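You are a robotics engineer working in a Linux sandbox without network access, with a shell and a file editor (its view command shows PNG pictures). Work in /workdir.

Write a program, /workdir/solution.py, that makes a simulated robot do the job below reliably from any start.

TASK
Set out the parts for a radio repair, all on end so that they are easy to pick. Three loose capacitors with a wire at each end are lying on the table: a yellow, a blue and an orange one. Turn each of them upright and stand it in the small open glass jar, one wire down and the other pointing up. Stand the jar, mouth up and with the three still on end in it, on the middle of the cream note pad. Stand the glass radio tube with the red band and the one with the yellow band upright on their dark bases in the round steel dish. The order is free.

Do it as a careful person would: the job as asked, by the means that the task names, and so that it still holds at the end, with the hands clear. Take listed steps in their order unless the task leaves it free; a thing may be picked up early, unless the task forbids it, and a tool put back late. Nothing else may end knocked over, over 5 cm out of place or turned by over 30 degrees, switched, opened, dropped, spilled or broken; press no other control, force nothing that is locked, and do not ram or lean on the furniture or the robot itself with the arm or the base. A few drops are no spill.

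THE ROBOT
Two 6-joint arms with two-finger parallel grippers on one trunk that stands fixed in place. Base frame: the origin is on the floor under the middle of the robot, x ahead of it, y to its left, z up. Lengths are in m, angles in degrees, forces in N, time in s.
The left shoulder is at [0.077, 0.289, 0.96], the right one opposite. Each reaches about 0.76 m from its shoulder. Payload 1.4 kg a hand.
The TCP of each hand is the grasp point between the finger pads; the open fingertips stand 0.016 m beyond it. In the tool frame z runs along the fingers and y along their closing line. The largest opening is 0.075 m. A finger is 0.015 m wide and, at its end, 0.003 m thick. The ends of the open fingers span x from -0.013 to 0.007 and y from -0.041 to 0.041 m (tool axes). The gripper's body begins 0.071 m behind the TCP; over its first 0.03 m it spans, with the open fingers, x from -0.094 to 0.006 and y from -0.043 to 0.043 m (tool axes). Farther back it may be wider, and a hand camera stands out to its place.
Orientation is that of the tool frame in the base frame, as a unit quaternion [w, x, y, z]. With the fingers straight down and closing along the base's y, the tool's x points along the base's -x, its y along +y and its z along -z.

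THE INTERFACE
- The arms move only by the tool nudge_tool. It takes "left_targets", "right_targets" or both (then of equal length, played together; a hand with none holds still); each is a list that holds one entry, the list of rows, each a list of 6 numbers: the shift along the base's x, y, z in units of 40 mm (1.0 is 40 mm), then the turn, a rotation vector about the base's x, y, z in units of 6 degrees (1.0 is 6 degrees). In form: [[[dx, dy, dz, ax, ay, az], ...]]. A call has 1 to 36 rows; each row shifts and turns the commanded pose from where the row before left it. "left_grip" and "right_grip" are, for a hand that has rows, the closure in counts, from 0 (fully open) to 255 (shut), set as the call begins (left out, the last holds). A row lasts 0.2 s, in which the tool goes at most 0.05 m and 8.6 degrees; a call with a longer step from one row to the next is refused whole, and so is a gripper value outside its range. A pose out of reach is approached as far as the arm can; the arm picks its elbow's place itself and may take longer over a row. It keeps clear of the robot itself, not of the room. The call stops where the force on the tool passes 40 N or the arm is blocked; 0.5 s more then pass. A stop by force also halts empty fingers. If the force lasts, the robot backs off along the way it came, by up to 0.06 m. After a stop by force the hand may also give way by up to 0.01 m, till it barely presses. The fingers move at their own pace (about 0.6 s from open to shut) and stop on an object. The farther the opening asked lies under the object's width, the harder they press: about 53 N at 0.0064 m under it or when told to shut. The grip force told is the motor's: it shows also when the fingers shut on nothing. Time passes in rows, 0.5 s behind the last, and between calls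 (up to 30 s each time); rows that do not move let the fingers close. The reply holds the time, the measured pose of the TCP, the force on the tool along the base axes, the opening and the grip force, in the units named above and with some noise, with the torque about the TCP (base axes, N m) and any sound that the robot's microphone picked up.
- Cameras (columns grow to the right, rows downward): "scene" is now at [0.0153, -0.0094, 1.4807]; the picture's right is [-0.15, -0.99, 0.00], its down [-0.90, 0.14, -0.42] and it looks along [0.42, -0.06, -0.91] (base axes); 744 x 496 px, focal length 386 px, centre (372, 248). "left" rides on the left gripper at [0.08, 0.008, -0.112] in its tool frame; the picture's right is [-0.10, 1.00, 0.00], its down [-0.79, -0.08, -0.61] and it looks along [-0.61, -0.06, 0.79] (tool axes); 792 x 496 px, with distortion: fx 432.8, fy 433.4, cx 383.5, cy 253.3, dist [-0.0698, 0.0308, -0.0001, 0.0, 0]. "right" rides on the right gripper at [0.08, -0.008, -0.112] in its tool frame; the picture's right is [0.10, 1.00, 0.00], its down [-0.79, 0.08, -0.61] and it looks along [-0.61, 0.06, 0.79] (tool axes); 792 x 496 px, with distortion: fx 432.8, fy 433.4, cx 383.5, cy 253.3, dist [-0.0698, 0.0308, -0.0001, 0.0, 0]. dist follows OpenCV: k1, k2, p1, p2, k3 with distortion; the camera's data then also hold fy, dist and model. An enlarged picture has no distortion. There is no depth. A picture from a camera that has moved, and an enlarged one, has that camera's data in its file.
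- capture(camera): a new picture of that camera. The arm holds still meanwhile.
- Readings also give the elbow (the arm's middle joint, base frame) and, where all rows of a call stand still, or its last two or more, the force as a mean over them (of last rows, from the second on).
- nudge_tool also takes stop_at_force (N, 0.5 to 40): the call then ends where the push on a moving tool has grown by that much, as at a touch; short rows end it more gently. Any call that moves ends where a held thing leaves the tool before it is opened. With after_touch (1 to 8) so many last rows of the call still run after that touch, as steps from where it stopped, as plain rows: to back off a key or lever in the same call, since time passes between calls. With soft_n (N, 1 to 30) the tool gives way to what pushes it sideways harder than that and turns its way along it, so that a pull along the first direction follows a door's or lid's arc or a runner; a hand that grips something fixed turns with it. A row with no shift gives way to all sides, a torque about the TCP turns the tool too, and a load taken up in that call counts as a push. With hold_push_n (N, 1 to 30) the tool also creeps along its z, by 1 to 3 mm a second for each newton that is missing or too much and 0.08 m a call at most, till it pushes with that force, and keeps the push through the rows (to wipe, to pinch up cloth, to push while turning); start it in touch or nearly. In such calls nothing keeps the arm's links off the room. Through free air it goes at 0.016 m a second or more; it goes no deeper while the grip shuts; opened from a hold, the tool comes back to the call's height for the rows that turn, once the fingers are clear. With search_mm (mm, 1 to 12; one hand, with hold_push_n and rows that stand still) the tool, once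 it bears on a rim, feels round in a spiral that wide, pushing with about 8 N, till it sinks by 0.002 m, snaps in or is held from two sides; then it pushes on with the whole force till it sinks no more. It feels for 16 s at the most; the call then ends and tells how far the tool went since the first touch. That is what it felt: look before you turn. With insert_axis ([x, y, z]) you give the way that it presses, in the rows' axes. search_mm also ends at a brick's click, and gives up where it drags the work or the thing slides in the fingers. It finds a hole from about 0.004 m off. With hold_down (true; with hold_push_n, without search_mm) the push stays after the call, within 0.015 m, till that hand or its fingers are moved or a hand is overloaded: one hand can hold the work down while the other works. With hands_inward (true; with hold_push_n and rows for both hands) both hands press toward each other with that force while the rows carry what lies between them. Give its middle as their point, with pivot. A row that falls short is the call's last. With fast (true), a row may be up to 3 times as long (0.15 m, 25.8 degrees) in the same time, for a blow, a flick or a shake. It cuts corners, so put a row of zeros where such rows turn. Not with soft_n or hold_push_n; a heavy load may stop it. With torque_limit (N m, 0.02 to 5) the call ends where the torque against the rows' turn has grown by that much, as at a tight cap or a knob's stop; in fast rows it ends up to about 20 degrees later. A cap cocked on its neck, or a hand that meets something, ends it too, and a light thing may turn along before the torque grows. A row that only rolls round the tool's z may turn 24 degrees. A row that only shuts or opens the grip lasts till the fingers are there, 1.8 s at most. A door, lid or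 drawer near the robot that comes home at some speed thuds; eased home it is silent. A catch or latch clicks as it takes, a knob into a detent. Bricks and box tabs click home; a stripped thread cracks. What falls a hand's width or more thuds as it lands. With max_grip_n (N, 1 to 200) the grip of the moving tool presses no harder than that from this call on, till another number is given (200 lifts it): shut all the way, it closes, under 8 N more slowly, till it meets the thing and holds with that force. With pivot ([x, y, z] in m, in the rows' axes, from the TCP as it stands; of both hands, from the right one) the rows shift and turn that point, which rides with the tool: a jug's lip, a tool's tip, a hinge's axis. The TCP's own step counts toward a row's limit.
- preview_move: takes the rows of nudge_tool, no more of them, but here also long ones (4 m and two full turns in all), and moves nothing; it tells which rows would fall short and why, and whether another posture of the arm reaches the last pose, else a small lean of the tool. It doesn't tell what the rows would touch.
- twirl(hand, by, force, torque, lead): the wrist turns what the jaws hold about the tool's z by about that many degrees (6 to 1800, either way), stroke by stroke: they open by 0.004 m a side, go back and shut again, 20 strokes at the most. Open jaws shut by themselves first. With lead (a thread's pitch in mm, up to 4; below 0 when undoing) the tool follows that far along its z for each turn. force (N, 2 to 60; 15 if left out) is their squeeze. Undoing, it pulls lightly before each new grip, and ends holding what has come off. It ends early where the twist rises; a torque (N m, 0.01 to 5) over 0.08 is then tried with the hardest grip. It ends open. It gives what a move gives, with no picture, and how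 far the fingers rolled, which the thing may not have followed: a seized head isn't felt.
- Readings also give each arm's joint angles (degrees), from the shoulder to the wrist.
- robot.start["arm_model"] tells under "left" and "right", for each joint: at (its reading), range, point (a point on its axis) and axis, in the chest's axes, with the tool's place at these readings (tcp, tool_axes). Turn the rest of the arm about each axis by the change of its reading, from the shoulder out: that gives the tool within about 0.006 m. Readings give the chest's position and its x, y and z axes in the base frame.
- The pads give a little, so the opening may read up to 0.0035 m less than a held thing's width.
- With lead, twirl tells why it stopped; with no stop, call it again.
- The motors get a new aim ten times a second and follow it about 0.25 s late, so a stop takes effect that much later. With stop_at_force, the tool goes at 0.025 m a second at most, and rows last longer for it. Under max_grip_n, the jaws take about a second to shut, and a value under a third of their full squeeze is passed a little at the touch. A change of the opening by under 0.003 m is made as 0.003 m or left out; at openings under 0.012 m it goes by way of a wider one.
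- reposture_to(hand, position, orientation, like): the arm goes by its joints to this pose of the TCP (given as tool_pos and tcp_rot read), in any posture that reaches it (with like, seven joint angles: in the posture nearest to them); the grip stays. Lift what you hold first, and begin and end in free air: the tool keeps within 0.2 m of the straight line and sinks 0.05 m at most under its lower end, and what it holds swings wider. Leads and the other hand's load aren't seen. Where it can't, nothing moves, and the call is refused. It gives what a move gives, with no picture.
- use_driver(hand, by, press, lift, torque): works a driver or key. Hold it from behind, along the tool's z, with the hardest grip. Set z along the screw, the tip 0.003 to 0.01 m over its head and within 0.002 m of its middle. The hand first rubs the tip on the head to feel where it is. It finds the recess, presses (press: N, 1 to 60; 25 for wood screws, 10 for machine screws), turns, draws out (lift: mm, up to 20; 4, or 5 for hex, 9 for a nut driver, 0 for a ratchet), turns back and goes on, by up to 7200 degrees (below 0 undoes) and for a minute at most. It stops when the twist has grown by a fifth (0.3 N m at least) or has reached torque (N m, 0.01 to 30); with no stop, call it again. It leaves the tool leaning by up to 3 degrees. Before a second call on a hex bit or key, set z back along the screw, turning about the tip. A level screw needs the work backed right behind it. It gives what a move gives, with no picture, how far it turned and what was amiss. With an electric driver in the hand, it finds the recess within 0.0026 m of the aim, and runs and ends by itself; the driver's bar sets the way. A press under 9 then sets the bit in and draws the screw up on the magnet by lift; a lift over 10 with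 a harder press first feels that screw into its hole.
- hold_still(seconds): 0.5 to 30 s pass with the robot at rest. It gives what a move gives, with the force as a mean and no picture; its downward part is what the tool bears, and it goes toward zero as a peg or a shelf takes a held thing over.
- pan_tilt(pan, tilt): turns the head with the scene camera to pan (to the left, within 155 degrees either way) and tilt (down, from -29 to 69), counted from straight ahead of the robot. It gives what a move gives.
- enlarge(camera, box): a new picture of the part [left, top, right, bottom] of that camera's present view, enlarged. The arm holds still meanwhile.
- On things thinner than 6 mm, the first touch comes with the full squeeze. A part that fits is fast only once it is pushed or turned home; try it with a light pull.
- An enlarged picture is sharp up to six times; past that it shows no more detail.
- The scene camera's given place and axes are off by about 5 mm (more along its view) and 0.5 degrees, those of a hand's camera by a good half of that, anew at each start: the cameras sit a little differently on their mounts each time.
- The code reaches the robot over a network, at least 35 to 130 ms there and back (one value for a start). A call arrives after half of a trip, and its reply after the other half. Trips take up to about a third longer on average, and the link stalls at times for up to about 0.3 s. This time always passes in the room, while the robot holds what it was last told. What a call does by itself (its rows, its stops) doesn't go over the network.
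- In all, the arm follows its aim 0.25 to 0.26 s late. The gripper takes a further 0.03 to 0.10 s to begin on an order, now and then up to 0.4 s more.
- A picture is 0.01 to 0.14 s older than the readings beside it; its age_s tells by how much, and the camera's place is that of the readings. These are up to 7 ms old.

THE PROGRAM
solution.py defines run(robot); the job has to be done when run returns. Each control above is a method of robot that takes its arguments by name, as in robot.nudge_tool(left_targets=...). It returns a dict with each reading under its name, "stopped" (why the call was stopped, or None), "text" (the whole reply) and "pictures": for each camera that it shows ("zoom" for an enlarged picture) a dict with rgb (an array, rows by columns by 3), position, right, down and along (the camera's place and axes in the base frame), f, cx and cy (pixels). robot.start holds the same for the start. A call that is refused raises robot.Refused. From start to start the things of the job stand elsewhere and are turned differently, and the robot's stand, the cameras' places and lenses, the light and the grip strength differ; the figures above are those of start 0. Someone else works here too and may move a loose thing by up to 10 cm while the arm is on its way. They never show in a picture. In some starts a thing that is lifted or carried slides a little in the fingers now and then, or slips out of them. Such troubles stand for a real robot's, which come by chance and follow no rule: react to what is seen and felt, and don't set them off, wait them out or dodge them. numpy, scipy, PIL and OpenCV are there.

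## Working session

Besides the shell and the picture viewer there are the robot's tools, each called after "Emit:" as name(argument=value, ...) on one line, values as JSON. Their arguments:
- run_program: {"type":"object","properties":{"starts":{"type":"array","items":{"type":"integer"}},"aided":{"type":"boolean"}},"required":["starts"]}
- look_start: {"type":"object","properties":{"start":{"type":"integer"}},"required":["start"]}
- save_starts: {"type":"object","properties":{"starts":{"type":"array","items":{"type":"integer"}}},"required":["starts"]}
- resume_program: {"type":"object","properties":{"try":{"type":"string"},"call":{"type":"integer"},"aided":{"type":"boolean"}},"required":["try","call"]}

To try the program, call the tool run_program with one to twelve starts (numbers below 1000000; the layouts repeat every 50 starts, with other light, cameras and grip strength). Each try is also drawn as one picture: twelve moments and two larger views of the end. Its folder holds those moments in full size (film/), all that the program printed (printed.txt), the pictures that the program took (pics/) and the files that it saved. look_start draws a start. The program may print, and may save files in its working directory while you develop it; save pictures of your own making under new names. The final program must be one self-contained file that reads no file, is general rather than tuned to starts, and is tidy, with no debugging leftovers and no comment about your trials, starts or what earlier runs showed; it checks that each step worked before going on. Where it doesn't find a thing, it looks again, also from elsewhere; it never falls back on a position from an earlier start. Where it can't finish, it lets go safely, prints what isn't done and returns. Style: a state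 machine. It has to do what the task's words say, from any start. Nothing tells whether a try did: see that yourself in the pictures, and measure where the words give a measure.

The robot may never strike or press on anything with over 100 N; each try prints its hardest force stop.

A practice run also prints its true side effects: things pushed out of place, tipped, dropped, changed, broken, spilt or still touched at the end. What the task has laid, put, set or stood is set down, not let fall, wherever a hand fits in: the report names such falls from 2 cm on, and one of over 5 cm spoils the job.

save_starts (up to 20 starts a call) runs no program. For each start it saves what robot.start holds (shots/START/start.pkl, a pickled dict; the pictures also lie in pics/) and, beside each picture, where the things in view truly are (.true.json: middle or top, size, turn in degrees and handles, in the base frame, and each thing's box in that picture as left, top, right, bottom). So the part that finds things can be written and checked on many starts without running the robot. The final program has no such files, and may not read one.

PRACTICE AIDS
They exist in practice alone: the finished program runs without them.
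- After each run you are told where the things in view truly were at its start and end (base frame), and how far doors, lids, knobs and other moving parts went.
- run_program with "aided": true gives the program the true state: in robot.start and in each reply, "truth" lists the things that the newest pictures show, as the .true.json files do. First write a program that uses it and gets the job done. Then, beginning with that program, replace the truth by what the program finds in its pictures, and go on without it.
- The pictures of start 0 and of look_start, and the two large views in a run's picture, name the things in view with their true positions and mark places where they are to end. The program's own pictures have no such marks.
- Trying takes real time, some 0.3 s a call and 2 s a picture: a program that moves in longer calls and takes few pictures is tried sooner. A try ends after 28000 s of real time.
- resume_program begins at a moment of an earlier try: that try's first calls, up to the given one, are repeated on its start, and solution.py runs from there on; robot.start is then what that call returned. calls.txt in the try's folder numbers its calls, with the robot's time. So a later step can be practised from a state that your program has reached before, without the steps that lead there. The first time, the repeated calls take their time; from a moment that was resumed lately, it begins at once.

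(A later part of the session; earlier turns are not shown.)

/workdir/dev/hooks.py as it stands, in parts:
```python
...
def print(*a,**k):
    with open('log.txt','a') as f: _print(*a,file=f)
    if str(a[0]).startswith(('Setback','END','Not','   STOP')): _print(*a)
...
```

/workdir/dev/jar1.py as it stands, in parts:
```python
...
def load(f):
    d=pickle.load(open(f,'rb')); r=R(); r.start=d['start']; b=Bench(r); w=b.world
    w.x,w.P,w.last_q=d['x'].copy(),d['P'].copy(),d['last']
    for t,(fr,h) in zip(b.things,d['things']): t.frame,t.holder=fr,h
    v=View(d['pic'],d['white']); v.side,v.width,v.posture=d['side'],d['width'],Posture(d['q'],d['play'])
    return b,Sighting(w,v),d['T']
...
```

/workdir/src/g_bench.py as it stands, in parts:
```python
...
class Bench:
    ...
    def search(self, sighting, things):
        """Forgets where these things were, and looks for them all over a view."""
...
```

Emit:
run_program(starts=[18,19,20,21,22,23,24,25], aided=true)

```text
start 18: the program ran to its end; ended at 468 s after 241 calls; force stops 0; side effects: none; picture: runs/018_start18/film.png
truly, at the start (base frame, m): electrolytic capacitor middle [0.453, 0.042, 0.766], turned -167.0 degrees; nut jar top [0.533, -0.106, 0.764], turned -76.0 degrees; dipped film capacitor middle [0.389, -0.113, 0.767], turned -149.0 degrees; polyester capacitor middle [0.597, -0.043, 0.765], turned 84.0 degrees; small glass jar middle [0.533, -0.106, 0.786], turned -76.0 degrees; stock list pad middle [0.449, 0.213, 0.762], turned -95.0 degrees; six-volt radio tube middle [0.594, -0.201, 0.802], turned 3.0 degrees; dish top [0.466, -0.415, 0.774], turned -28.0 degrees; four-volt radio tube middle [0.454, -0.199, 0.807], turned -110.0 degrees; steel parts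 dish middle [0.466, -0.415, 0.781], turned -28.0 degrees; jar lid middle [0.62, 0.25, 0.766], turned -90.0 degrees; old paper capacitor middle [0.635, -0.285, 0.768], turned -80.0 degrees
truly, at the end (base frame, m): electrolytic capacitor middle [0.46, 0.21, 0.811], turned 68.0 degrees; nut jar top [0.451, 0.213, 0.768], turned -50.0 degrees; dipped film capacitor middle [0.447, 0.219, 0.812], turned 117.0 degrees; polyester capacitor middle [0.446, 0.203, 0.815], turned -24.0 degrees; small glass jar middle [0.451, 0.213, 0.79], turned -50.0 degrees; stock list pad middle [0.449, 0.213, 0.762], turned -95.0 degrees; six-volt radio tube middle [0.493, -0.422, 0.816], turned -38.0 degrees; dish top [0.466, -0.415, 0.774], turned -28.0 degrees; four-volt radio tube middle [0.448, -0.435, 0.821], turned -110.0 degrees; steel parts dish middle [0.466, -0.415, 0.781], turned -28.0 degrees; sponge middle [0.55, -0.59, 0.776]
truly, parts that move: tester test key slides from 0 (shut) to 2 (open) mm: -0 at the start, -0 to -0 on the way, -0 at the end; tester range dial turns from 0 (shut) to 120 (open) degrees: 0 at the start, 0 to 0 on the way, 0 at the end; left sprung contact slides from 0 (shut) to 1 (open) mm: -0 at the start, -0 to -0 on the way, -0 at the end; parts scale tare button slides from 0 (shut) to 2 (open) mm: -0 at the start, -0 to -0 on the way, -0 at the end
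END jar-pad [ 2  0 28] caps [-4  6 48]/89 [ 9 -3 47]/67 [ -5 -10  51]/91 tubes [27 -7 35]/0 [-18 -20  40]/0
END calls 241 t 467.4 real 516 {'pan_tilt': 1, 'nudge_tool': 402, 'enlarge': 11, 'capture': 63}

start 19: the program ran to its end; ended at 411 s after 213 calls; force stops 0; side effects: none; picture: runs/018_start19/film.png
truly, at the start (base frame, m): electrolytic capacitor middle [0.472, 0.058, 0.766], turned -117.0 degrees; nut jar top [0.529, -0.09, 0.764], turned -38.0 degrees; dipped film capacitor middle [0.4, -0.144, 0.767], turned -127.0 degrees; polyester capacitor middle [0.569, 0.035, 0.765], turned -98.0 degrees; small glass jar middle [0.529, -0.09, 0.786], turned -38.0 degrees; stock list pad middle [0.48, 0.241, 0.762], turned -85.0 degrees; six-volt radio tube middle [0.588, -0.191, 0.802], turned 36.0 degrees; dish top [0.445, -0.389, 0.774], turned 2.0 degrees; four-volt radio tube middle [0.495, -0.191, 0.807], turned -88.0 degrees; steel parts dish middle [0.445, -0.389, 0.781], turned 2.0 degrees; jar lid middle [0.62, 0.25, 0.766], turned -90.0 degrees
truly, at the end (base frame, m): electrolytic capacitor middle [0.497, 0.249, 0.814], turned -98.0 degrees; nut jar top [0.487, 0.25, 0.768], turned -38.0 degrees; dipped film capacitor middle [0.482, 0.256, 0.813], turned -35.0 degrees; polyester capacitor middle [0.481, 0.241, 0.815], turned 34.0 degrees; small glass jar middle [0.487, 0.25, 0.79], turned -38.0 degrees; stock list pad middle [0.48, 0.241, 0.762], turned -85.0 degrees; six-volt radio tube middle [0.468, -0.393, 0.816], turned 10.0 degrees; dish top [0.445, -0.389, 0.774], turned 2.0 degrees; four-volt radio tube middle [0.437, -0.361, 0.821], turned -147.0 degrees; steel parts dish middle [0.445, -0.389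, 0.781], turned 2.0 degrees; sponge middle [0.55, -0.59, 0.776]
truly, parts that move: tester test key slides from 0 (shut) to 2 (open) mm: -0 at the start, -0 to -0 on the way, -0 at the end; tester range dial turns from 0 (shut) to 120 (open) degrees: 0 at the start, 0 to 0 on the way, 0 at the end; left sprung contact slides from 0 (shut) to 1 (open) mm: -0 at the start, -0 to -0 on the way, -0 at the end; parts scale tare button slides from 0 (shut) to 2 (open) mm: -0 at the start, -0 to -0 on the way, -0 at the end
END jar-pad [ 7  9 28] caps [-5  6 49]/105 [10 -1 50]/80 [-6 -9 51]/95 tubes [23 -4 35]/0 [-8 28 40]/0
END calls 213 t 410.8 real 464 {'pan_tilt': 1, 'nudge_tool': 362, 'enlarge': 10, 'capture': 58}

start 20: the program ran to its end; ended at 467 s after 222 calls; force stops 0; side effects: none; picture: runs/018_start20/film.png
truly, at the start (base frame, m): electrolytic capacitor middle [0.386, 0.043, 0.766], turned 7.0 degrees; nut jar top [0.52, -0.022, 0.764], turned -137.0 degrees; dipped film capacitor middle [0.372, -0.124, 0.767], turned -137.0 degrees; polyester capacitor middle [0.568, 0.119, 0.765], turned -128.0 degrees; small glass jar middle [0.52, -0.022, 0.786], turned -137.0 degrees; stock list pad middle [0.456, 0.282, 0.762], turned 7.0 degrees; six-volt radio tube middle [0.506, -0.087, 0.802], turned 1.0 degrees; dish top [0.499, -0.287, 0.774], turned -123.0 degrees; four-volt radio tube middle [0.559, -0.132, 0.807], turned -83.0 degrees; steel parts dish middle [0.499, -0.287, 0.781], turned -123.0 degrees; large carbon resistor middle [0.635, 0.0, 0.764], turned -82.0 degrees; jar lid middle [0.62, 0.3, 0.766], turned -90.0 degrees; old paper capacitor middle [0.635, -0.235, 0.768], turned -80.0 degrees; film resistor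 middle [0.685, -0.035, 0.764], turned -102.0 degrees
truly, at the end (base frame, m): electrolytic capacitor middle [0.45, 0.289, 0.815], turned -61.0 degrees; nut jar top [0.457, 0.283, 0.768], turned -102.0 degrees; dipped film capacitor middle [0.465, 0.282, 0.814], turned -178.0 degrees; polyester capacitor middle [0.449, 0.275, 0.815], turned -175.0 degrees; small glass jar middle [0.457, 0.283, 0.79], turned -102.0 degrees; stock list pad middle [0.456, 0.282, 0.762], turned 7.0 degrees; six-volt radio tube middle [0.525, -0.286, 0.816], turned -39.0 degrees; dish top [0.499, -0.287, 0.774], turned -123.0 degrees; four-volt radio tube middle [0.491, -0.31, 0.821], turned -71.0 degrees; sponge middle [0.55, -0.54, 0.776]; steel parts dish middle [0.499, -0.287, 0.781], turned -123.0 degrees
truly, parts that move: tester test key slides from 0 (shut) to 2 (open) mm: -0 at the start, -0 to -0 on the way, -0 at the end; tester range dial turns from 0 (shut) to 120 (open) degrees: 0 at the start, 0 to 0 on the way, 0 at the end; left sprung contact slides from 0 (shut) to 1 (open) mm: -0 at the start, -0 to -0 on the way, -0 at the end; parts scale tare button slides from 0 (shut) to 2 (open) mm: -0 at the start, -0 to -0 on the way, -0 at the end
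END jar-pad [ 1  1 28] caps [ 8 -1 50]/88 [-7  6 51]/98 [-8 -8 51]/90 tubes [26  1 35]/0 [ -8 -23  40]/0
END calls 222 t 467.1 real 530 {'pan_tilt': 1, 'nudge_tool': 419, 'enlarge': 11, 'capture': 65}

start 21: the program ran to its end; ended at 434 s after 218 calls; force stops 0; side effects: none; picture: runs/018_start21/film.png
truly, at the start (base frame, m): electrolytic capacitor middle [0.431, 0.059, 0.766], turned 175.0 degrees; nut jar top [0.315, 0.12, 0.764], turned 44.0 degrees; dipped film capacitor middle [0.317, -0.005, 0.767], turned 89.0 degrees; polyester capacitor middle [0.541, 0.178, 0.765], turned 72.0 degrees; small glass jar middle [0.315, 0.12, 0.786], turned 44.0 degrees; stock list pad middle [0.44, 0.447, 0.762], turned 143.0 degrees; six-volt radio tube middle [0.541, -0.058, 0.802], turned 142.0 degrees; dish top [0.392, -0.247, 0.774], turned 154.0 degrees; four-volt radio tube middle [0.53, -0.169, 0.807], turned 129.0 degrees; steel parts dish middle [0.392, -0.247, 0.781], turned 154.0 degrees; large carbon resistor middle [0.585, 0.05, 0.764], turned -82.0 degrees; old paper capacitor middle [0.585, -0.185, 0.768], turned -80.0 degrees; film resistor middle [0.635, 0.015, 0.764], turned -102.0 degrees; jar lid middle [0.57, 0.35, 0.766], turned -90.0 degrees
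truly, at the end (base frame, m): electrolytic capacitor middle [0.435, 0.443, 0.813], turned -127.0 degrees; nut jar top [0.443, 0.448, 0.768], turned 112.0 degrees; dipped film capacitor middle [0.45, 0.446, 0.81], turned -95.0 degrees; polyester capacitor middle [0.439, 0.457, 0.815], turned 103.0 degrees; small glass jar middle [0.443, 0.448, 0.79], turned 112.0 degrees; stock list pad middle [0.44, 0.447, 0.762], turned 143.0 degrees; six-volt radio tube middle [0.421, -0.242, 0.816], turned 123.0 degrees; dish top [0.392, -0.247, 0.774], turned 154.0 degrees; four-volt radio tube middle [0.382, -0.261, 0.821], turned 148.0 degrees; sponge middle [0.5, -0.49, 0.776]; steel parts dish middle [0.392, -0.247, 0.781], turned 154.0 degrees; parts scale tare button middle [0.604, -0.46, 0.779], slid to -0.0 (shut 0.0, open 0.002); unsealed disc pouch middle [0.46, -0.78, 0.764], turned -96.0 degrees; jar lid middle [0.57, 0.35, 0.766], turned -90.0 degrees
truly, parts that move: parts scale tare button slides from 0 (shut) to 2 (open) mm: -0 at the start, -0 to -0 on the way, -0 at the end; tester test key slides from 0 (shut) to 2 (open) mm: -0 at the start, -0 to -0 on the way, -0 at the end; tester range dial turns from 0 (shut) to 120 (open) degrees: 0 at the start, 0 to 0 on the way, 0 at the end; left sprung contact slides from 0 (shut) to 1 (open) mm: -0 at the start, -0 to -0 on the way, -0 at the end; right sprung contact slides from 0 (shut) to 1 (open) mm: -0 at the start, -0 to -0 on the way, -0 at the end
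END jar-pad [ 3  1 28] caps [ 7 -2 46]/69 [-8 -5 49]/86 [-4  9 51]/88 tubes [29  5 35]/0 [-10 -14  40]/0
END calls 218 t 434.1 real 485 {'pan_tilt': 1, 'nudge_tool': 378, 'enlarge': 11, 'capture': 63}

start 22: the program ran to its end; ended at 432 s after 218 calls; force stops 0; side effects: none; picture: runs/018_start22/film.png
truly, at the start (base frame, m): electrolytic capacitor middle [0.422, 0.135, 0.766], turned 142.0 degrees; nut jar top [0.426, 0.059, 0.764], turned 82.0 degrees; dipped film capacitor middle [0.452, -0.038, 0.767], turned -26.0 degrees; polyester capacitor middle [0.584, 0.085, 0.765], turned -47.0 degrees; small glass jar middle [0.426, 0.059, 0.786], turned 82.0 degrees; stock list pad middle [0.512, 0.36, 0.762], turned -155.0 degrees; six-volt radio tube middle [0.572, -0.06, 0.802], turned 88.0 degrees; four-volt radio tube middle [0.624, -0.095, 0.807], turned -98.0 degrees; steel parts dish middle [0.542, -0.314, 0.781], turned 118.0 degrees; old paper capacitor middle [0.685, -0.185, 0.768], turned -80.0 degrees; sponge middle [0.6, -0.49, 0.776]
truly, at the end (base frame, m): electrolytic capacitor middle [0.507, 0.356, 0.81], turned -67.0 degrees; nut jar top [0.513, 0.361, 0.768], turned 130.0 degrees; dipped film capacitor middle [0.521, 0.361, 0.815], turned 178.0 degrees; polyester capacitor middle [0.511, 0.37, 0.815], turned 72.0 degrees; small glass jar middle [0.513, 0.361, 0.79], turned 130.0 degrees; stock list pad middle [0.512, 0.36, 0.762], turned -155.0 degrees; six-volt radio tube middle [0.572, -0.312, 0.816], turned 92.0 degrees; dish top [0.542, -0.314, 0.774], turned 118.0 degrees; four-volt radio tube middle [0.533, -0.288, 0.821], turned -149.0 degrees; steel parts dish middle [0.542, -0.314, 0.781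], turned 118.0 degrees; sponge middle [0.6, -0.49, 0.776]
truly, parts that move: tester test key slides from 0 (shut) to 2 (open) mm: -0 at the start, -0 to -0 on the way, -0 at the end; tester range dial turns from 0 (shut) to 120 (open) degrees: 0 at the start, 0 to 0 on the way, 0 at the end; parts scale tare button slides from 0 (shut) to 2 (open) mm: -0 at the start, -0 to -0 on the way, -0 at the end; left sprung contact slides from 0 (shut) to 1 (open) mm: -0 at the start, -0 to -0 on the way, -0 at the end
END jar-pad [ 1  1 28] caps [ 8  0 51]/92 [-6 -5 46]/63 [-2  9 51]/85 tubes [30  2 35]/0 [-9 26 40]/0
END calls 218 t 431.9 real 496 {'pan_tilt': 1, 'nudge_tool': 388, 'enlarge': 11, 'capture': 64}

start 23: the program ran to its end; ended at 479 s after 252 calls; force stops 0; side effects: none; picture: runs/018_start23/film.png
truly, at the start (base frame, m): electrolytic capacitor middle [0.416, 0.083, 0.766], turned -120.0 degrees; nut jar top [0.42, -0.065, 0.764], turned 11.0 degrees; dipped film capacitor middle [0.373, -0.188, 0.767], turned 27.0 degrees; polyester capacitor middle [0.529, 0.015, 0.765], turned 120.0 degrees; small glass jar middle [0.42, -0.065, 0.786], turned 11.0 degrees; stock list pad middle [0.492, 0.191, 0.762], turned 179.0 degrees; six-volt radio tube middle [0.452, -0.13, 0.802], turned 135.0 degrees; dish top [0.468, -0.392, 0.774], turned -61.0 degrees; four-volt radio tube middle [0.587, -0.16, 0.807], turned -101.0 degrees; steel parts dish middle [0.468, -0.392, 0.781], turned -61.0 degrees; old paper capacitor middle [0.635, -0.285, 0.768], turned -80.0 degrees; jar lid middle [0.62, 0.25, 0.766], turned -90.0 degrees; large carbon resistor middle [0.635, -0.05, 0.764], turned -82.0 degrees
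truly, at the end (base frame, m): electrolytic capacitor middle [0.486, 0.201, 0.812], turned 38.0 degrees; nut jar top [0.492, 0.193, 0.768], turned 32.0 degrees; dipped film capacitor middle [0.498, 0.192, 0.809], turned 106.0 degrees; polyester capacitor middle [0.484, 0.186, 0.815], turned -167.0 degrees; small glass jar middle [0.492, 0.193, 0.79], turned 32.0 degrees; stock list pad middle [0.492, 0.191, 0.762], turned 179.0 degrees; six-volt radio tube middle [0.496, -0.396, 0.816], turned 142.0 degrees; dish top [0.468, -0.392, 0.774], turned -61.0 degrees; four-volt radio tube middle [0.453, -0.411, 0.821], turned -96.0 degrees; steel parts dish middle [0.468, -0.392, 0.781], turned -61.0 degrees; sponge middle [0.55, -0.59, 0.776]
truly, parts that move: tester test key slides from 0 (shut) to 2 (open) mm: -0 at the start, -0 to -0 on the way, -0 at the end; tester range dial turns from 0 (shut) to 120 (open) degrees: 0 at the start, 0 to 0 on the way, 0 at the end; parts scale tare button slides from 0 (shut) to 2 (open) mm: -0 at the start, -0 to -0 on the way, -0 at the end; left sprung contact slides from 0 (shut) to 1 (open) mm: -0 at the start, -0 to -0 on the way, -0 at the end
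Setback: the orange capacitor is not seen where it should be.
END jar-pad [ 0  2 28] caps [ 6 -1 45]/119 [-6  8 48]/68 [-8 -7 51]/96 tubes [28 -4 35]/0 [-15 -19  40]/0
END calls 252 t 478.6 real 530 {'pan_tilt': 1, 'nudge_tool': 413, 'enlarge': 12, 'capture': 64}

start 24: the program ran to its end; ended at 444 s after 238 calls; force stops 0; side effects: none; picture: runs/018_start24/film.png
truly, at the start (base frame, m): electrolytic capacitor middle [0.305, 0.178, 0.766], turned -89.0 degrees; nut jar top [0.494, 0.011, 0.764], turned -11.0 degrees; dipped film capacitor middle [0.355, -0.081, 0.767], turned 114.0 degrees; polyester capacitor middle [0.381, 0.127, 0.765], turned 118.0 degrees; small glass jar middle [0.494, 0.011, 0.786], turned -11.0 degrees; stock list pad middle [0.449, 0.254, 0.762], turned 90.0 degrees; six-volt radio tube middle [0.418, -0.184, 0.802], turned 153.0 degrees; dish top [0.415, -0.357, 0.774], turned -65.0 degrees; four-volt radio tube middle [0.43, -0.113, 0.807], turned -156.0 degrees; steel parts dish middle [0.415, -0.357, 0.781], turned -65.0 degrees; old paper capacitor middle [0.585, -0.235, 0.768], turned -80.0 degrees; large carbon resistor middle [0.585, 0.0, 0.764], turned -82.0 degrees; tester test key middle [0.691, -0.234, 0.8], slid to -0.0 (shut 0.0, open 0.002); film resistor middle [0.635, -0.035, 0.764], turned -102.0 degrees; tester range dial middle [0.693, -0.284, 0.808], turned to 0.0 degrees (shut 0.0, open 120.0); sponge middle [0.5, -0.54, 0.776]
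truly, at the end (base frame, m): electrolytic capacitor middle [0.444, 0.244, 0.81], turned 97.0 degrees; nut jar top [0.452, 0.247, 0.768], turned 151.0 degrees; dipped film capacitor middle [0.457, 0.244, 0.809], turned -84.0 degrees; polyester capacitor middle [0.451, 0.258, 0.82], turned -3.0 degrees; small glass jar middle [0.452, 0.247, 0.79], turned 151.0 degrees; stock list pad middle [0.449, 0.254, 0.762], turned 90.0 degrees; six-volt radio tube middle [0.446, -0.359, 0.816], turned 134.0 degrees; dish top [0.415, -0.357, 0.774], turned -65.0 degrees; four-volt radio tube middle [0.403, -0.379, 0.821], turned -168.0 degrees; steel parts dish middle [0.415, -0.357, 0.781], turned -65.0 degrees; sponge middle [0.5, -0.54, 0.776]; parts scale tare button middle [0.604, -0.51, 0.779], slid to -0.0 (shut 0.0, open 0.002); jar lid middle [0.57, 0.3, 0.766], turned -90.0 degrees
truly, parts that move: tester test key slides from 0 (shut) to 2 (open) mm: -0 at the start, -0 to -0 on the way, -0 at the end; tester range dial turns from 0 (shut) to 120 (open) degrees: 0 at the start, 0 to 0 on the way, 0 at the end; parts scale tare button slides from 0 (shut) to 2 (open) mm: -0 at the start, -0 to -0 on the way, -0 at the end
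END jar-pad [ 3 -7 28] caps [ 5 -3 45]/110 [-8 -3 46]/117 [-1 11 56]/89 tubes [31 -2 35]/0 [-12 -22  40]/0
END calls 238 t 444.0 real 505 {'pan_tilt': 1, 'nudge_tool': 391, 'enlarge': 11, 'capture': 63}

start 25: the program ran to its end; ended at 462 s after 237 calls; force stops 0; side effects: none; picture: runs/018_start25/film.png
truly, at the start (base frame, m): electrolytic capacitor middle [0.39, 0.037, 0.766], turned -168.0 degrees; nut jar top [0.454, -0.059, 0.764], turned 30.0 degrees; dipped film capacitor middle [0.472, -0.219, 0.767], turned -130.0 degrees; polyester capacitor middle [0.555, -0.001, 0.765], turned -92.0 degrees; small glass jar middle [0.454, -0.059, 0.786], turned 30.0 degrees; stock list pad middle [0.453, 0.261, 0.762], turned -50.0 degrees; six-volt radio tube middle [0.549, -0.103, 0.802], turned -99.0 degrees; dish top [0.474, -0.413, 0.774], turned -125.0 degrees; four-volt radio tube middle [0.543, -0.226, 0.807], turned -60.0 degrees; steel parts dish middle [0.474, -0.413, 0.781], turned -125.0 degrees; jar lid middle [0.62, 0.25, 0.766], turned -90.0 degrees; old paper capacitor middle [0.635, -0.285, 0.768], turned -80.0 degrees
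truly, at the end (base frame, m): electrolytic capacitor middle [0.451, 0.27, 0.814], turned 67.0 degrees; nut jar top [0.458, 0.262, 0.768], turned 66.0 degrees; dipped film capacitor middle [0.464, 0.268, 0.814], turned 71.0 degrees; polyester capacitor middle [0.453, 0.253, 0.815], turned 62.0 degrees; small glass jar middle [0.458, 0.262, 0.79], turned 66.0 degrees; stock list pad middle [0.453, 0.261, 0.762], turned -50.0 degrees; six-volt radio tube middle [0.502, -0.421, 0.816], turned -136.0 degrees; dish top [0.474, -0.413, 0.774], turned -125.0 degrees; four-volt radio tube middle [0.469, -0.388, 0.821], turned -113.0 degrees; steel parts dish middle [0.474, -0.413, 0.781], turned -125.0 degrees; sponge middle [0.55, -0.59, 0.776]
truly, parts that move: tester test key slides from 0 (shut) to 2 (open) mm: -0 at the start, -0 to -0 on the way, -0 at the end; tester range dial turns from 0 (shut) to 120 (open) degrees: 0 at the start, 0 to 0 on the way, 0 at the end; left sprung contact slides from 0 (shut) to 1 (open) mm: -0 at the start, -0 to -0 on the way, -0 at the end; parts scale tare button slides from 0 (shut) to 2 (open) mm: -0 at the start, -0 to -0 on the way, -0 at the end
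END jar-pad [ 5  1 28] caps [ 6  6 50]/79 [-7  8 50]/81 [-5 -9 51]/99 tubes [28 -8 35]/0 [-5 25 40]/0
END calls 237 t 462.2 real 520 {'pan_tilt': 1, 'nudge_tool': 407, 'enlarge': 12, 'capture': 62}
```

```bash
cd /workdir && cat runs/018_start19/log.txt | cut -c1-220 | sed -n '30,200p'
```

```text
   52 look r found tR tR(1.8 -5.7 0.0) dish(-2.2 -2.7 0.1)
   55 survey changed [] lost [] 
55 t=120 approach tY right direct h14 t30 l0
   58 look r found cB,cY,jar,tY tY(0.1 -2.4 0.1) dish(-1.5 -2.7 0.1)
   60 look r found cY,jar,tY tY(0.1 -2.4 0.2) dish(-1.5 -2.8 0.1)
60 t=130 take
   62 look r found cY,tY tY(0.1 -2.4 0.2) dish(-1.5 -2.9 0.1)
   65 look r found cY,jar,tY tY(0.1 -2.7 0.3 tilt 0/0) dish(-1.5 -2.7 0.1)
65 t=139 carry w 30.0
     plan dish h-45 az0 rise45 s1.3
   67 look r found dish,tY tY(1.8 -6.0 0.7 tilt 0/0) dish(-1.5 -2.6 0.0)
67 t=147 set_down
   69 look r found dish,tY tY(2.2 -6.0 -0.4 tilt 0/0) dish(-1.6 -2.5 0.1)
     touch 70 [ 2.  -1.3 -0.7]
70 t=151 release
   73 look r found tY,dish tY(2.5 -6.0 0.0) dish(-2.4 -2.6 0.1)
   76 survey changed [] lost [] 
76 t=158 approach jar left direct h-40 t40 l0
   79 look l found cO,cY,jar,tR,tY,dish jar(-0.2 -2.0 -0.7) dish(-2.1 -2.7 0.1)
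   81 look l found jar,tR jar(-0.1 -2.0 -0.8) dish(-2.0 -2.7 0.0)
81 t=169 take
   84 look l found jar,tR jar(-0.1 -2.0 -0.9) dish(-2.0 -2.6 0.0)
   88 look l found tR,jar jar(2.2 -1.5 -0.8 tilt 2/2) dish(-2.0 -2.6 0.0)
88 t=180 carry w 48.3
     plan note pad h-15 az0 rise20 s1.7
   90 look l found cY,pad,jar jar(4.8 -0.5 -1.7 tilt 1/2) pad(-0.8 1.1 0.1)
90 t=185 set_down
   94 look l found cY,pad,jar jar(4.6 -0.5 -2.2 tilt 0/0) pad(-0.9 1.1 0.2)
     touch 97 [ 3.6  0.5 -2.6]
97 t=194 release
   100 look l found cB,cY,jar,pad jar(2.2 0.4 -0.2) pad(1.4 0.4 0.2)
   103 survey changed [] lost [] 
103 t=203 approach cO left direct h180 t40 l8
   106 look l found cO cO(0.4 -3.4 0.3) pad(1.9 0.3 0.2)
   108 look l found cO,tR,tY,dish cO(0.4 -3.3 0.3) pad(1.9 0.2 0.2)
108 t=220 take
   110 look l found cO,tR,tY,dish cO(0.4 -3.3 0.3) pad(2.0 0.1 0.2)
     touch 112 [0.2 0.1 0.9]
   115 look l found tR,tY,dish,cO cO(0.3 -3.6 0.7 tilt 90/2) pad(2.0 0.1 0.2)
115 t=231 carry w 13.7
     plan jar h63 az20 rise64 s3.4
   117 look l found cY,jar,pad,cO cO(3.3 -1.5 3.1 tilt 7/85) jar(1.9 0.5 -0.1)
   118 look l found cY,jar,pad cO(3.3 -1.5 3.1 tilt 7/85) jar(1.9 0.7 -0.1)
   118 look l found cY,jar,pad cO(3.3 -1.5 3.2 tilt 7/85) jar(2.0 0.7 -0.2)
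118 t=239 insert
     plan jar h63 az20 rise64 s3.4
   120 look l found pad,cO cO(2.9 -1.8 2.1 tilt 7/86) jar(2.0 0.7 -0.2)
     feel 122 [-1.9  2.6 -2. ]
     feel 123 [-0.9  3.1 -1.9]
     feel 124 [-3.8  2.7 -2.4]
   125 look l found pad,cO cO(1.6 -1.6 3.2 tilt 7/86) jar(2.0 0.6 -0.2)
     feel 126 [ 0.7 -0.9 -0.3]
   127 look l found pad,cO cO(2.2 -1.7 2.2 tilt 7/85) jar(2.0 0.6 -0.2)
     feel 128 [-1.7 -2.1 -2.5]
     feel 129 [-1.4  0.6 -3.1]
130 t=257 release
   134 look l found cO,cY,jar,pad surprise 36 cO(1.5 -1.7 0.7 tilt 13/89) jar(0.7 -1.3 -0.2)
   134 look l found cO,cY,jar,pad cO(1.7 -1.4 0.8 tilt 14/89) jar(1.2 -0.8 -0.2)
   137 survey changed [] lost [] 
137 t=272 approach cB left direct h180 t35 l0
   140 look l found cB,cY cB(1.8 -1.7 0.1) jar(1.2 -0.8 -0.2)
   142 look l found cB,cY,tR cB(1.9 -1.8 0.1) jar(1.2 -0.7 -0.2)
142 t=285 take
   145 look l found cB,cY,tR cB(1.9 -1.8 0.1) jar(1.2 -0.7 -0.2)
     touch 149 [ 0.2 -0.4 -0. ]
   152 look l found cY,tR,dish,cB cB(2.3 -2.3 -0.1 tilt 90/0) jar(1.2 -0.8 -0.2)
152 t=300 carry w 10.9
     plan jar h64 az-40 rise60 s0.9
   154 look l found cO,cY,jar,pad,cB cB(2.7 -2.0 2.5 tilt 7/91) jar(1.5 -0.7 -0.2)
   155 look l found cO,cY,pad cB(2.7 -1.9 2.4 tilt 7/91) jar(1.4 -0.7 -0.2)
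   155 look l found cO,cY,pad cB(2.7 -1.9 2.3 tilt 7/91) jar(1.4 -0.7 -0.2)
155 t=309 insert
     plan jar h64 az-40 rise58 s1.2
   157 look l found pad,cB cB(2.7 -2.4 1.7 tilt 7/91) jar(1.4 -0.7 -0.2)
     feel 159 [-0.3  0.9 -2. ]
     feel 160 [ 0.1  1.4 -2.1]
     feel 161 [-0.2  1.7 -2.8]
   162 look l found pad,cB cB(2.5 -2.1 1.5 tilt 7/91) jar(1.4 -0.7 -0.2)
     feel 163 [-1.   0.7 -5.3]
   164 look l found pad,cB cB(1.7 -1.7 2.0 tilt 7/91) jar(1.4 -0.7 -0.2)
     feel 165 [-1.   0.7 -5.6]
     feel 166 [-1.7 -0.1 -4.2]
167 t=325 release
   171 look l found cB,cO,cY,jar,pad cB(2.5 -4.3 0.3 tilt 6/81) jar(2.9 -1.4 -0.3)
   171 look l found cB,cO,cY,jar,pad cB(2.4 -4.0 0.3 tilt 6/81) jar(2.9 -1.1 -0.3)
   175 survey changed [] lost [] 
175 t=341 approach cY left direct h0 t40 l8
   178 look l found cY cY(2.1 -2.9 0.0) jar(2.6 -1.1 -0.3)
   180 look l found cY,tR,tY cY(2.2 -2.9 -0.0) jar(2.6 -1.1 -0.3)
180 t=355 take
   182 look l found cY,tR cY(2.1 -2.9 0.0) jar(2.6 -1.1 -0.3)
     touch 186 [-2.6 -0.8  1. ]
   189 look l found cY cY(1.9 -3.6 -0.6 tilt 90/5) jar(2.6 -1.1 -0.3)
189 t=369 carry w 9.2
     plan jar h61 az-100 rise62 s2.1
   191 look l found cB,cO,jar,pad,cY cY(2.5 -2.7 4.0 tilt 7/97) jar(2.7 -1.1 -0.3)
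   192 look l found cB,cO,jar,pad cY(2.5 -2.6 4.0 tilt 7/97) jar(3.1 -0.9 -0.3)
   192 look l found cB,cO,jar,pad cY(2.5 -2.6 4.0 tilt 7/97) jar(3.1 -0.9 -0.3)
192 t=377 insert
     plan jar h73 az-120 rise60 s1.5
   194 look l found pad,cY cY(3.2 -1.6 3.8 tilt 7/97) jar(3.1 -0.9 -0.3)
     feel 198 [-0.8 -0.2 -0.6]
     feel 199 [-1.  -1.4 -1.6]
     feel 200 [-0.6 -1.2 -1.4]
   201 look l found pad,cY cY(2.3 -1.9 3.0 tilt 6/96) jar(3.1 -0.9 -0.3)
     feel 202 [ 0.3 -0.4 -1.3]
   203 look l found pad,cY cY(2.7 -2.2 3.2 tilt 6/96) jar(3.1 -0.9 -0.3)
     feel 204 [ 0.3  1.5 -3.9]
     feel 205 [-1.6  0.8 -0.3]
206 t=396 release
   210 look l found cB,cO,cY,jar cY(3.2 -2.4 -1.0 tilt 6/95) jar(2.7 -3.0 -0.3)
   210 look l found cB,cO,cY,jar cY(3.2 -2.4 -1.0 tilt 6/95) jar(2.5 -3.1 -0.3)
   213 survey changed [] lost [] 
213 t=411 finish
END jar-pad [ 7  9 28] caps [-5  6 49]/105 [10 -1 50]/80 [-6 -9 51]/95 tubes [23 -4 35]/0 [-8 28 40]/0
END calls 213 t 410.8 real 464 {'pan_tilt': 1, 'nudge_tool': 362, 'enlarge': 10, 'capture': 58}
```

View /workdir/runs/018_start24/film.png

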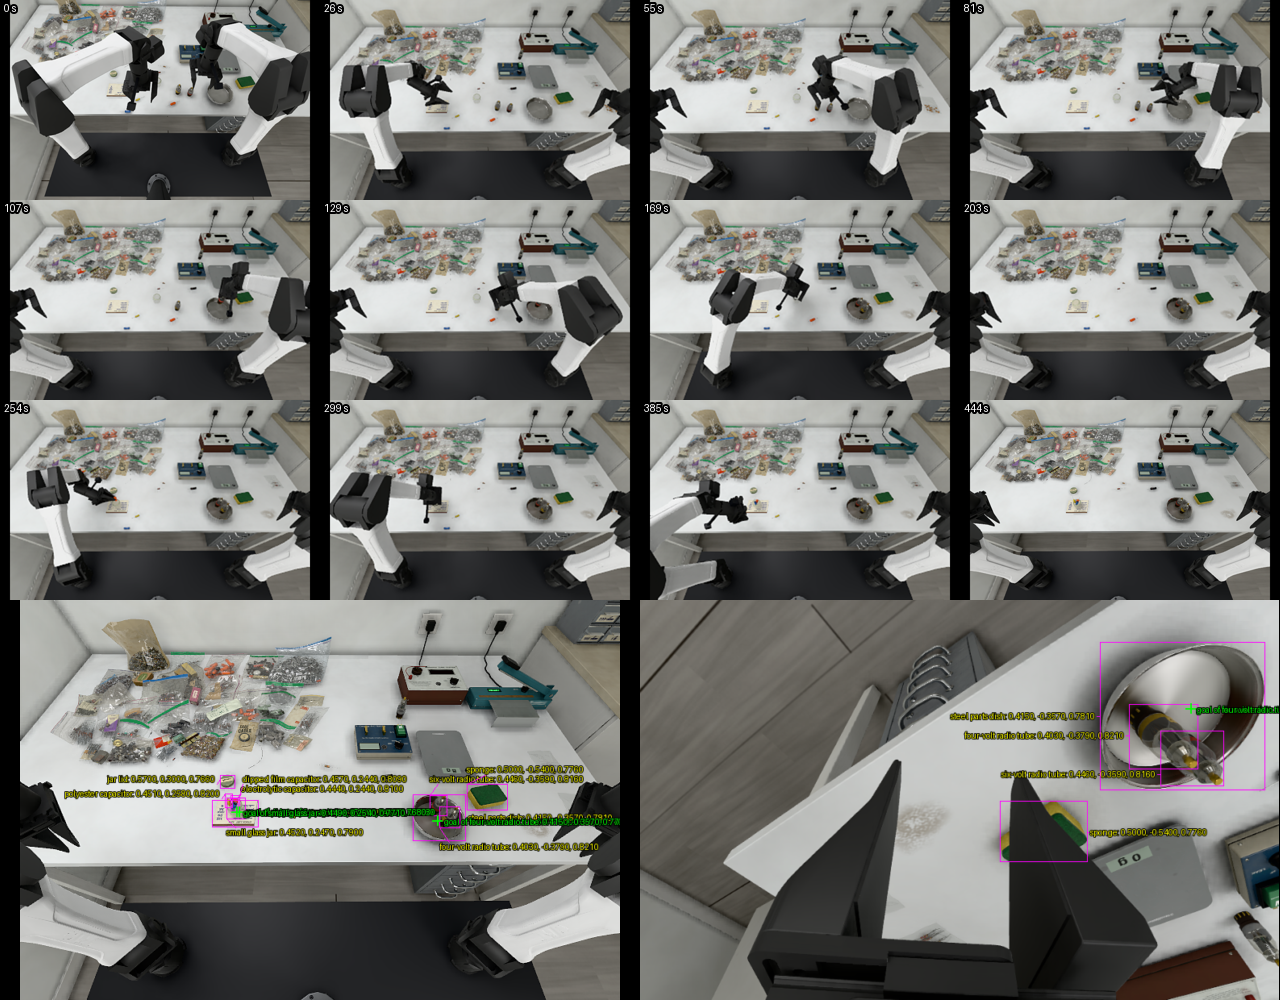

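```bash
cd /workdir && cat > dev/jarpath.py <<'E'
import pickle,sys,glob,numpy as np
np.set_printoptions(suppress=True,precision=0,linewidth=200)
for d in sys.argv[1:]:
    log=pickle.load(open(d+'/calls.pkl','rb')); last=None; pad=None; out=[]
    for n,name,k,rep in log:
        T={t['name']:t for t in rep.get('truth') or []}
        if 'stock list pad' in T: pad=np.array(T['stock list pad']['centre'])
        if 'small glass jar' in T and pad is not None:
            p=(np.array(T['small glass jar']['centre'])-pad)*1e3
            if np.linalg.norm(p[:2])<30 and (last is None or np.abs(p-last).max()>1.2): out.append('%d%s'%(n,p)); last=p
    print(d[5:],' '.join(out).replace('.',''))
E
python dev/jarpath.py runs/018_start* runs/017_start*
```

```text
018_start18 90[-2 -5 61] 92[-1 -1 60] 93[-4  1 50] 94[-5  1 40] 96[-1  1 29] 97[ 2  0 29]
018_start19 89[-5 -4 58] 91[-4  2 59] 92[-5  2 50] 93[-4  2 42] 95[-6  4 36] 96[-3  4 29] 97[-1  3 29] 131[ 7  8 29]
018_start20 95[ 1 -7 58] 97[ 0  1 56] 98[-1  1 51] 99[-2  1 39] 101[-2  1 29] 102[ 1  1 29]
018_start21 92[-4 -5 48] 94[-2 -1 49] 95[ 1  1 43] 97[-4 -1 33] 98[-3  0 29] 99[ 0  1 29] 170[ 2  1 28]
018_start22 93[-2 -8 52] 95[-4  0 50] 96[-2  0 40] 98[-3  1 29] 99[ 0  1 29]
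018_start23 96[ 1 -3 53] 98[ 1 -1 53] 99[ 0  0 51] 100[-1  1 42] 102[-3  1 36] 103[-1  1 29] 105[ 1  0 28] 207[ 0  2 30] 209[ 1  1 28]
018_start24 94[-3 -2 51] 96[ 1  0 45] 98[-2  0 36] 99[ 1  0 29] 100[ 3  0 29] 136[ 4 -3 29] 137[ 11 -13  29] 152[  9 -13  49] 154[-5  2 50] 156[-2  1 42] 158[-2  0 37] 159[-1  0 29] 191[ 2 -3 28] 227[ 3 -7 28]
018_start25 91[ 1 -6 58] 93[-1  0 54] 94[-3  1 41] 96[ 0  0 29] 97[ 2  0 29] 158[ 5  1 28]
017_start10 90[-2 -5 61] 92[ 3 -2 59] 93[ 0 -1 52] 94[-2 -1 40] 96[ 1  0 29] 97[ 6 -1 29]
017_start12 94[ 1 -4 49] 96[ 0  3 49] 97[ 0  3 39] 99[ 2  3 29]
017_start13 96[ 1 -6 57] 98[ 1  1 56] 99[-1  1 52] 100[ 0  1 42] 102[-1  1 36] 103[-1  1 29]
017_start14 95[ 0 -4 57] 97[-1  0 49] 98[-2  0 37] 100[-1  1 29] 172[-1  3 29] 206[-1  5 28] 242[ 1  6 28]
017_start15 92[ 3 -4 53] 94[ 1  0 52] 95[-3  1 39] 97[ 1  2 35] 98[ 2  2 29]
017_start16 88[-4  1 55] 90[-5  3 47] 91[ 2  2 51] 92[ 0  3 40] 94[-1  3 29]
017_start17 93[-1 -4 53] 95[-2 -1 52] 96[-3 -1 42] 98[-3 -1 37] 99[-3  1 29] 100[-1  1 28] 171[-1 -1 30] 174[-1  0 28]
017_start9 93[ 1 -4 55] 95[ 2  2 55] 96[ 1  2 52] 97[-2  2 39] 99[-1  1 29]
```

```bash
cd /workdir && cat > dev/feel1.py <<'E'
import sys,re,numpy as np
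np.set_printoptions(suppress=True,precision=1,linewidth=200)
F=[];E=[]
for d in sys.argv[1:]:
    cur=None
    for l in open(d+'/log.txt'):
        if l.rstrip().endswith(' insert'): cur=[];e=None
        elif cur is not None and 'feel' in l: cur.append([float(x) for x in l[l.index('[')+1:l.index(']')].split()])
        elif cur is not None and ' look ' in l:
            m=re.search(r'c[OBY]\((\S+) (\S+) (\S+) tilt.*jar\((\S+) (\S+) (\S+)\)',l)
            if m: v=np.array(m.groups(),float); e=v[:3]-v[3:]
        elif cur is not None and 'release' in l:
            if len(cur)==6 and e is not None: F.append(cur);E.append(e)
            cur=None
F=np.array(F);E=np.array(E)
print(len(F)); print('feel z mean',F[:,:,2].mean(0),'sd',F[:,:,2].std(0)); print('xy sd',F[:,:,:2].std(0).T)
print('est err mean',E.mean(0),'sd',E.std(0))
for a in range(3):
  x=F[:,:-1,a].ravel();y=F[:,1:,a].ravel(); print('axis',a,'corr %.2f'%np.corrcoef(x,y)[0,1],'slope',np.polyfit(x,y,1))
t=F[:,-1,2]-E[:,2]; print('true z off',np.sort(t))
E
python dev/feel1.py runs/018_start* runs/017_start* runs/016_start*; sed -n '/release/,+3p' runs/018_start24/log.txt | head -0; grep -n "" runs/018_start24/log.txt | sed -n '68,100p' | cut -c1-170
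```

```text
70
feel z mean [-0.4 -0.8 -1.4 -1.9 -1.8 -1.4] sd [1.5 1.3 1.3 1.3 1.4 1.6]
xy sd [[0.9 1.  1.  1.1 1.1 1.2]
 [1.2 1.1 1.  0.9 1.2 1.1]]
est err mean [ 0.3 -0.4  0. ] sd [0.8 1.2 1.4]
axis 0 corr 0.05 slope [ 0.1 -0.6]
axis 1 corr 0.37 slope [ 0.4 -0.1]
axis 2 corr 0.29 slope [ 0.3 -1.1]
true z off [-6.4 -5.5 -5.1 -5.1 -4.4 -4.3 -4.2 -4.  -4.  -3.8 -3.7 -3.6 -3.5 -3.2 -3.1 -3.  -2.8 -2.8 -2.8 -2.8 -2.8 -2.6 -2.6 -2.6 -2.5 -2.4 -2.4 -2.4 -2.1 -2.  -2.  -2.  -1.9 -1.9 -1.7 -1.6 -1.6 -1.5 -1.5
 -1.5 -1.4 -1.2 -1.1 -1.  -1.  -0.9 -0.8 -0.6 -0.5 -0.4 -0.4 -0.3 -0.1  0.   0.2  0.2  0.3  0.3  0.4  0.4  0.7  0.7  1.5  2.1  2.4  2.9  3.1  3.1  3.6  5.8]
68:   120 look l found cO cO(2.7 4.4 0.5 tilt 90/0) pad(0.9 10.1 0.4)
69:120 t=225 carry w 12.9
70:     plan jar h-78 az-40 rise62 s3.1
71:   123 look l found cB,cY,jar,pad,cO cO(0.6 8.6 1.0 tilt 7/85) jar(0.5 9.8 -0.1)
72:   124 look l found cB,cY,jar,pad cO(0.7 8.7 0.9 tilt 7/85) jar(0.2 9.8 -0.1)
73:   124 look l found cB,cY,jar,pad cO(0.6 8.7 0.9 tilt 7/85) jar(0.2 9.8 -0.1)
74:124 t=240 insert
75:     plan jar h-95 az-20 rise60 s2.9
76:   126 look l found cB,cY,pad,cO cO(0.1 8.4 0.1 tilt 7/88) jar(0.2 9.8 -0.1)
77:     feel 128 [-0.4 -1.6  0.4]
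78:     feel 129 [-0.7 -1.2 -2.5]
79:     feel 130 [-1.1 -1.1 -0.2]
80:   131 look l found cB,cY,pad,cO cO(0.4 9.2 -0.1 tilt 7/89) jar(0.2 9.8 -0.1)
81:     feel 132 [-1.4 -0.9 -0.9]
82:   133 look l found cB,cY,pad,cO cO(0.0 9.2 0.2 tilt 7/89) jar(0.2 9.8 -0.1)
83:     feel 134 [-0.8  0.2 -1. ]
84:     feel 135 [-1.5  0.2 -2.1]
85:136 t=257 release
86:   140 look l found cB,cO,cY,pad cO(3.6 15.0 6.2 tilt 4/96) jar(-7.7 23.2 -0.1)
87:   140 look l found cB,cO,cY,pad cO(1.8 15.7 6.1 tilt 12/96) jar(-7.4 23.2 -0.1)
88:   143 survey changed ['jar', 'cO'] lost [] jar(1.2 10.2 -0.0) cO(0.8 9.6 2.1 tilt 31/96)
89:143 t=268 approach jar left direct h-82 t30 l0
90:   146 look l found cB,cO,cY,jar,tR,tY,pad,dish jar(1.4 10.6 -0.1) jar(1.4 10.6 -0.1)
91:   148 look l found cB,cO,jar,tR,tY,pad,dish jar(1.5 10.7 -0.2) jar(1.5 10.7 -0.2)
92:148 t=281 take
93:   150 look l found cB,cO,jar jar(1.5 10.5 -0.2) jar(1.5 10.5 -0.2)
94:   153 look l found cB,cY,jar jar(2.2 7.8 -3.1 tilt 1/1) jar(2.2 7.8 -3.1 tilt 1/1)
95:153 t=288 carry w 48.3
96:     plan note pad h-2 az0 rise20 s1.7
97:   155 look l found pad,jar jar(3.4 9.3 -2.1 tilt 1/1) pad(1.2 10.2 0.5)
98:155 t=296 set_down
99:   157 look l found pad,jar jar(4.7 10.2 -2.1 tilt 0/1) pad(1.2 10.3 0.5)
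100:     touch 160 [ 1.7 -1.1 -2.2]
```

```bash
cd /workdir && cat dev/q1.py; python dev/q1.py runs/018_start24 134 135 136 137 138 139; python dev/q1.py runs/018_start19 128 129 130 131 132; ls runs/018_start24 runs/018_start24/pics | head -30; python - <<'E'
import pickle,numpy as np
np.set_printoptions(suppress=True,precision=1,linewidth=200)
for d,ns in (('24',range(133,141)),('19',range(127,134))):
  log=pickle.load(open('runs/018_start%s/calls.pkl'%d,'rb'))
  for n,name,k,rep in log:
    if n in ns:
        T={t['name']:t for t in rep.get('truth') or []}
        print(n,name,np.array(rep['left_tool_pos'])*1e3,rep['left_width'],rep['left_contact_force'],[(x,np.array(T[x]['centre'])*1e3,T[x].get('tilt')) for x in('small glass jar','dipped film capacitor') if x in T])
E
```

```text
import pickle,sys,numpy as np
np.set_printoptions(precision=3,suppress=True,linewidth=200)
L=pickle.load(open(sys.argv[1]+'/calls.pkl','rb'))
for n in map(int,sys.argv[2:]):
    i,name,k,rep=L[n-1]
    for s in('left','right'):
        if s+'_targets' in k:
            rows=np.array(k[s+'_targets'][0]); print(i,name,s,len(rows),'sum',rows.sum(0)[:3]*40,'maxrot',np.abs(rows[:,3:]).max()*6)
            print('   pos',rep[s+'_tool_pos'],'q',rep[s+'_joint angles'],'F',rep[s+'_contact_force'],'t',rep['t'],'elbow',rep[s+'_elbow'])
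134 nudge_tool left 5 sum [-1.085  0.771 -9.038] maxrot 0.2436083021541657
   pos [0.4594, 0.2635, 0.8427] q [-16.3, 53.6, 0.0, 81.2, 67.6, 45.0, 70.0] F [-1.0, -1.5, 1.2] t 254.1 elbow [0.283, 0.3651, 1.1169]
135 nudge_tool left 4 sum [-0.624 -0.143 -7.719] maxrot 0.2909777087153014
   pos [0.458, 0.2635, 0.8347] q [-16.3, 54.1, 0.0, 82.0, 66.0, 45.2, 70.0] F [0.5, 0.8, 1.0] t 255.5 elbow [0.284, 0.365, 1.1149]
136 nudge_tool left 5 sum [ 6.607 -3.034  0.818] maxrot 0.34934088542773534
   pos [0.4623, 0.2622, 0.8334] q [-15.9, 54.9, 0.0, 80.6, 66.2, 45.2, 70.4] F [-5.4, -1.8, 1.1] t 257.0 elbow [0.2869, 0.365, 1.112]
137 nudge_tool left 5 sum [0. 0. 0.] maxrot 0.0
   pos [0.4617, 0.2622, 0.8329] q [-15.9, 55.1, 0.0, 80.6, 66.4, 45.1, 70.3] F [-4.9, -2.1, 1.3] t 258.7 elbow [0.2872, 0.365, 1.1111]
138 nudge_tool left 13 sum [ 8.004 -1.834 65.079] maxrot 1.1526623151578639
   pos [0.4687, 0.261, 0.8876] q [-15.5, 50.6, 0.0, 75.2, 76.2, 45.0, 70.8] F [-0.1, 1.2, -2.0] t 261.9 elbow [0.2761, 0.36, 1.1271]
139 nudge_tool left 6 sum [-71.705   2.539  12.426] maxrot 0.36224543756697974
   pos [0.3996, 0.2605, 0.9063] q [-18.4, 35.5, 0.0, 97.8, 70.7, 46.0, 67.5] F [3.9, 1.2, -0.8] t 263.8 elbow [0.2249, 0.3551, 1.175]
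128 nudge_tool left 5 sum [ -4.034   2.16  -10.096] maxrot 0.5435234359972472
   pos [0.4796, 0.2343, 0.8378] q [29.3, 43.1, 0.0, 98.3, 39.7, 134.8, -91.1] F [-3.2, 2.7, 2.7] t 253.6 elbow [0.2349, 0.202, 1.1527]
129 nudge_tool left 4 sum [ 1.334  2.047 -5.272] maxrot 0.13886620452618503
   pos [0.4793, 0.237, 0.8304] q [29.1, 44.1, 0.0, 98.8, 38.4, 135.1, -91.4] F [-4.2, 2.5, 1.1] t 255.2 elbow [0.238, 0.2009, 1.1501]
130 nudge_tool left 5 sum [ 4.716  1.64  -1.929] maxrot 0.019373907256703786
   pos [0.4833, 0.2364, 0.8304] q [29.0, 44.8, 0.0, 97.8, 38.4, 135.6, -91.6] F [-3.9, 2.6, 1.9] t 256.7 elbow [0.24, 0.2001, 1.147]
131 nudge_tool left 5 sum [0. 0. 0.] maxrot 0.0
   pos [0.4833, 0.2359, 0.8311] q [29.1, 44.7, 0.0, 97.8, 38.4, 135.7, -91.6] F [0.9, -0.7, 0.3] t 258.7 elbow [0.24, 0.2001, 1.1479]
132 nudge_tool left 13 sum [ 6.98   1.962 64.893] maxrot 0.6863583186939792
   pos [0.4876, 0.2408, 0.8848] q [28.2, 38.6, 0.0, 94.3, 47.9, 135.7, -92.9] F [-0.1, -0.9, -2.6] t 261.9 elbow [0.2229, 0.213, 1.1659]
runs/018_start24:
calls.pkl
calls.txt
film
film.png
log.txt
ov
pics
printed.txt
solution.py
st

runs/018_start24/pics:
000_left.json
000_left.png
000_right.json
000_right.png
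000_scene.json
000_scene.png
005_zoom.json
005_zoom.png
006_zoom.json
006_zoom.png
009_left.json
009_left.png
011_left.json
011_left.png
014_left.json
014_left.png
017_left.jsonTraceback (most recent call last):
  File "<stdin>", line 8, in <module>
KeyError: 'left_tool_pos'
```

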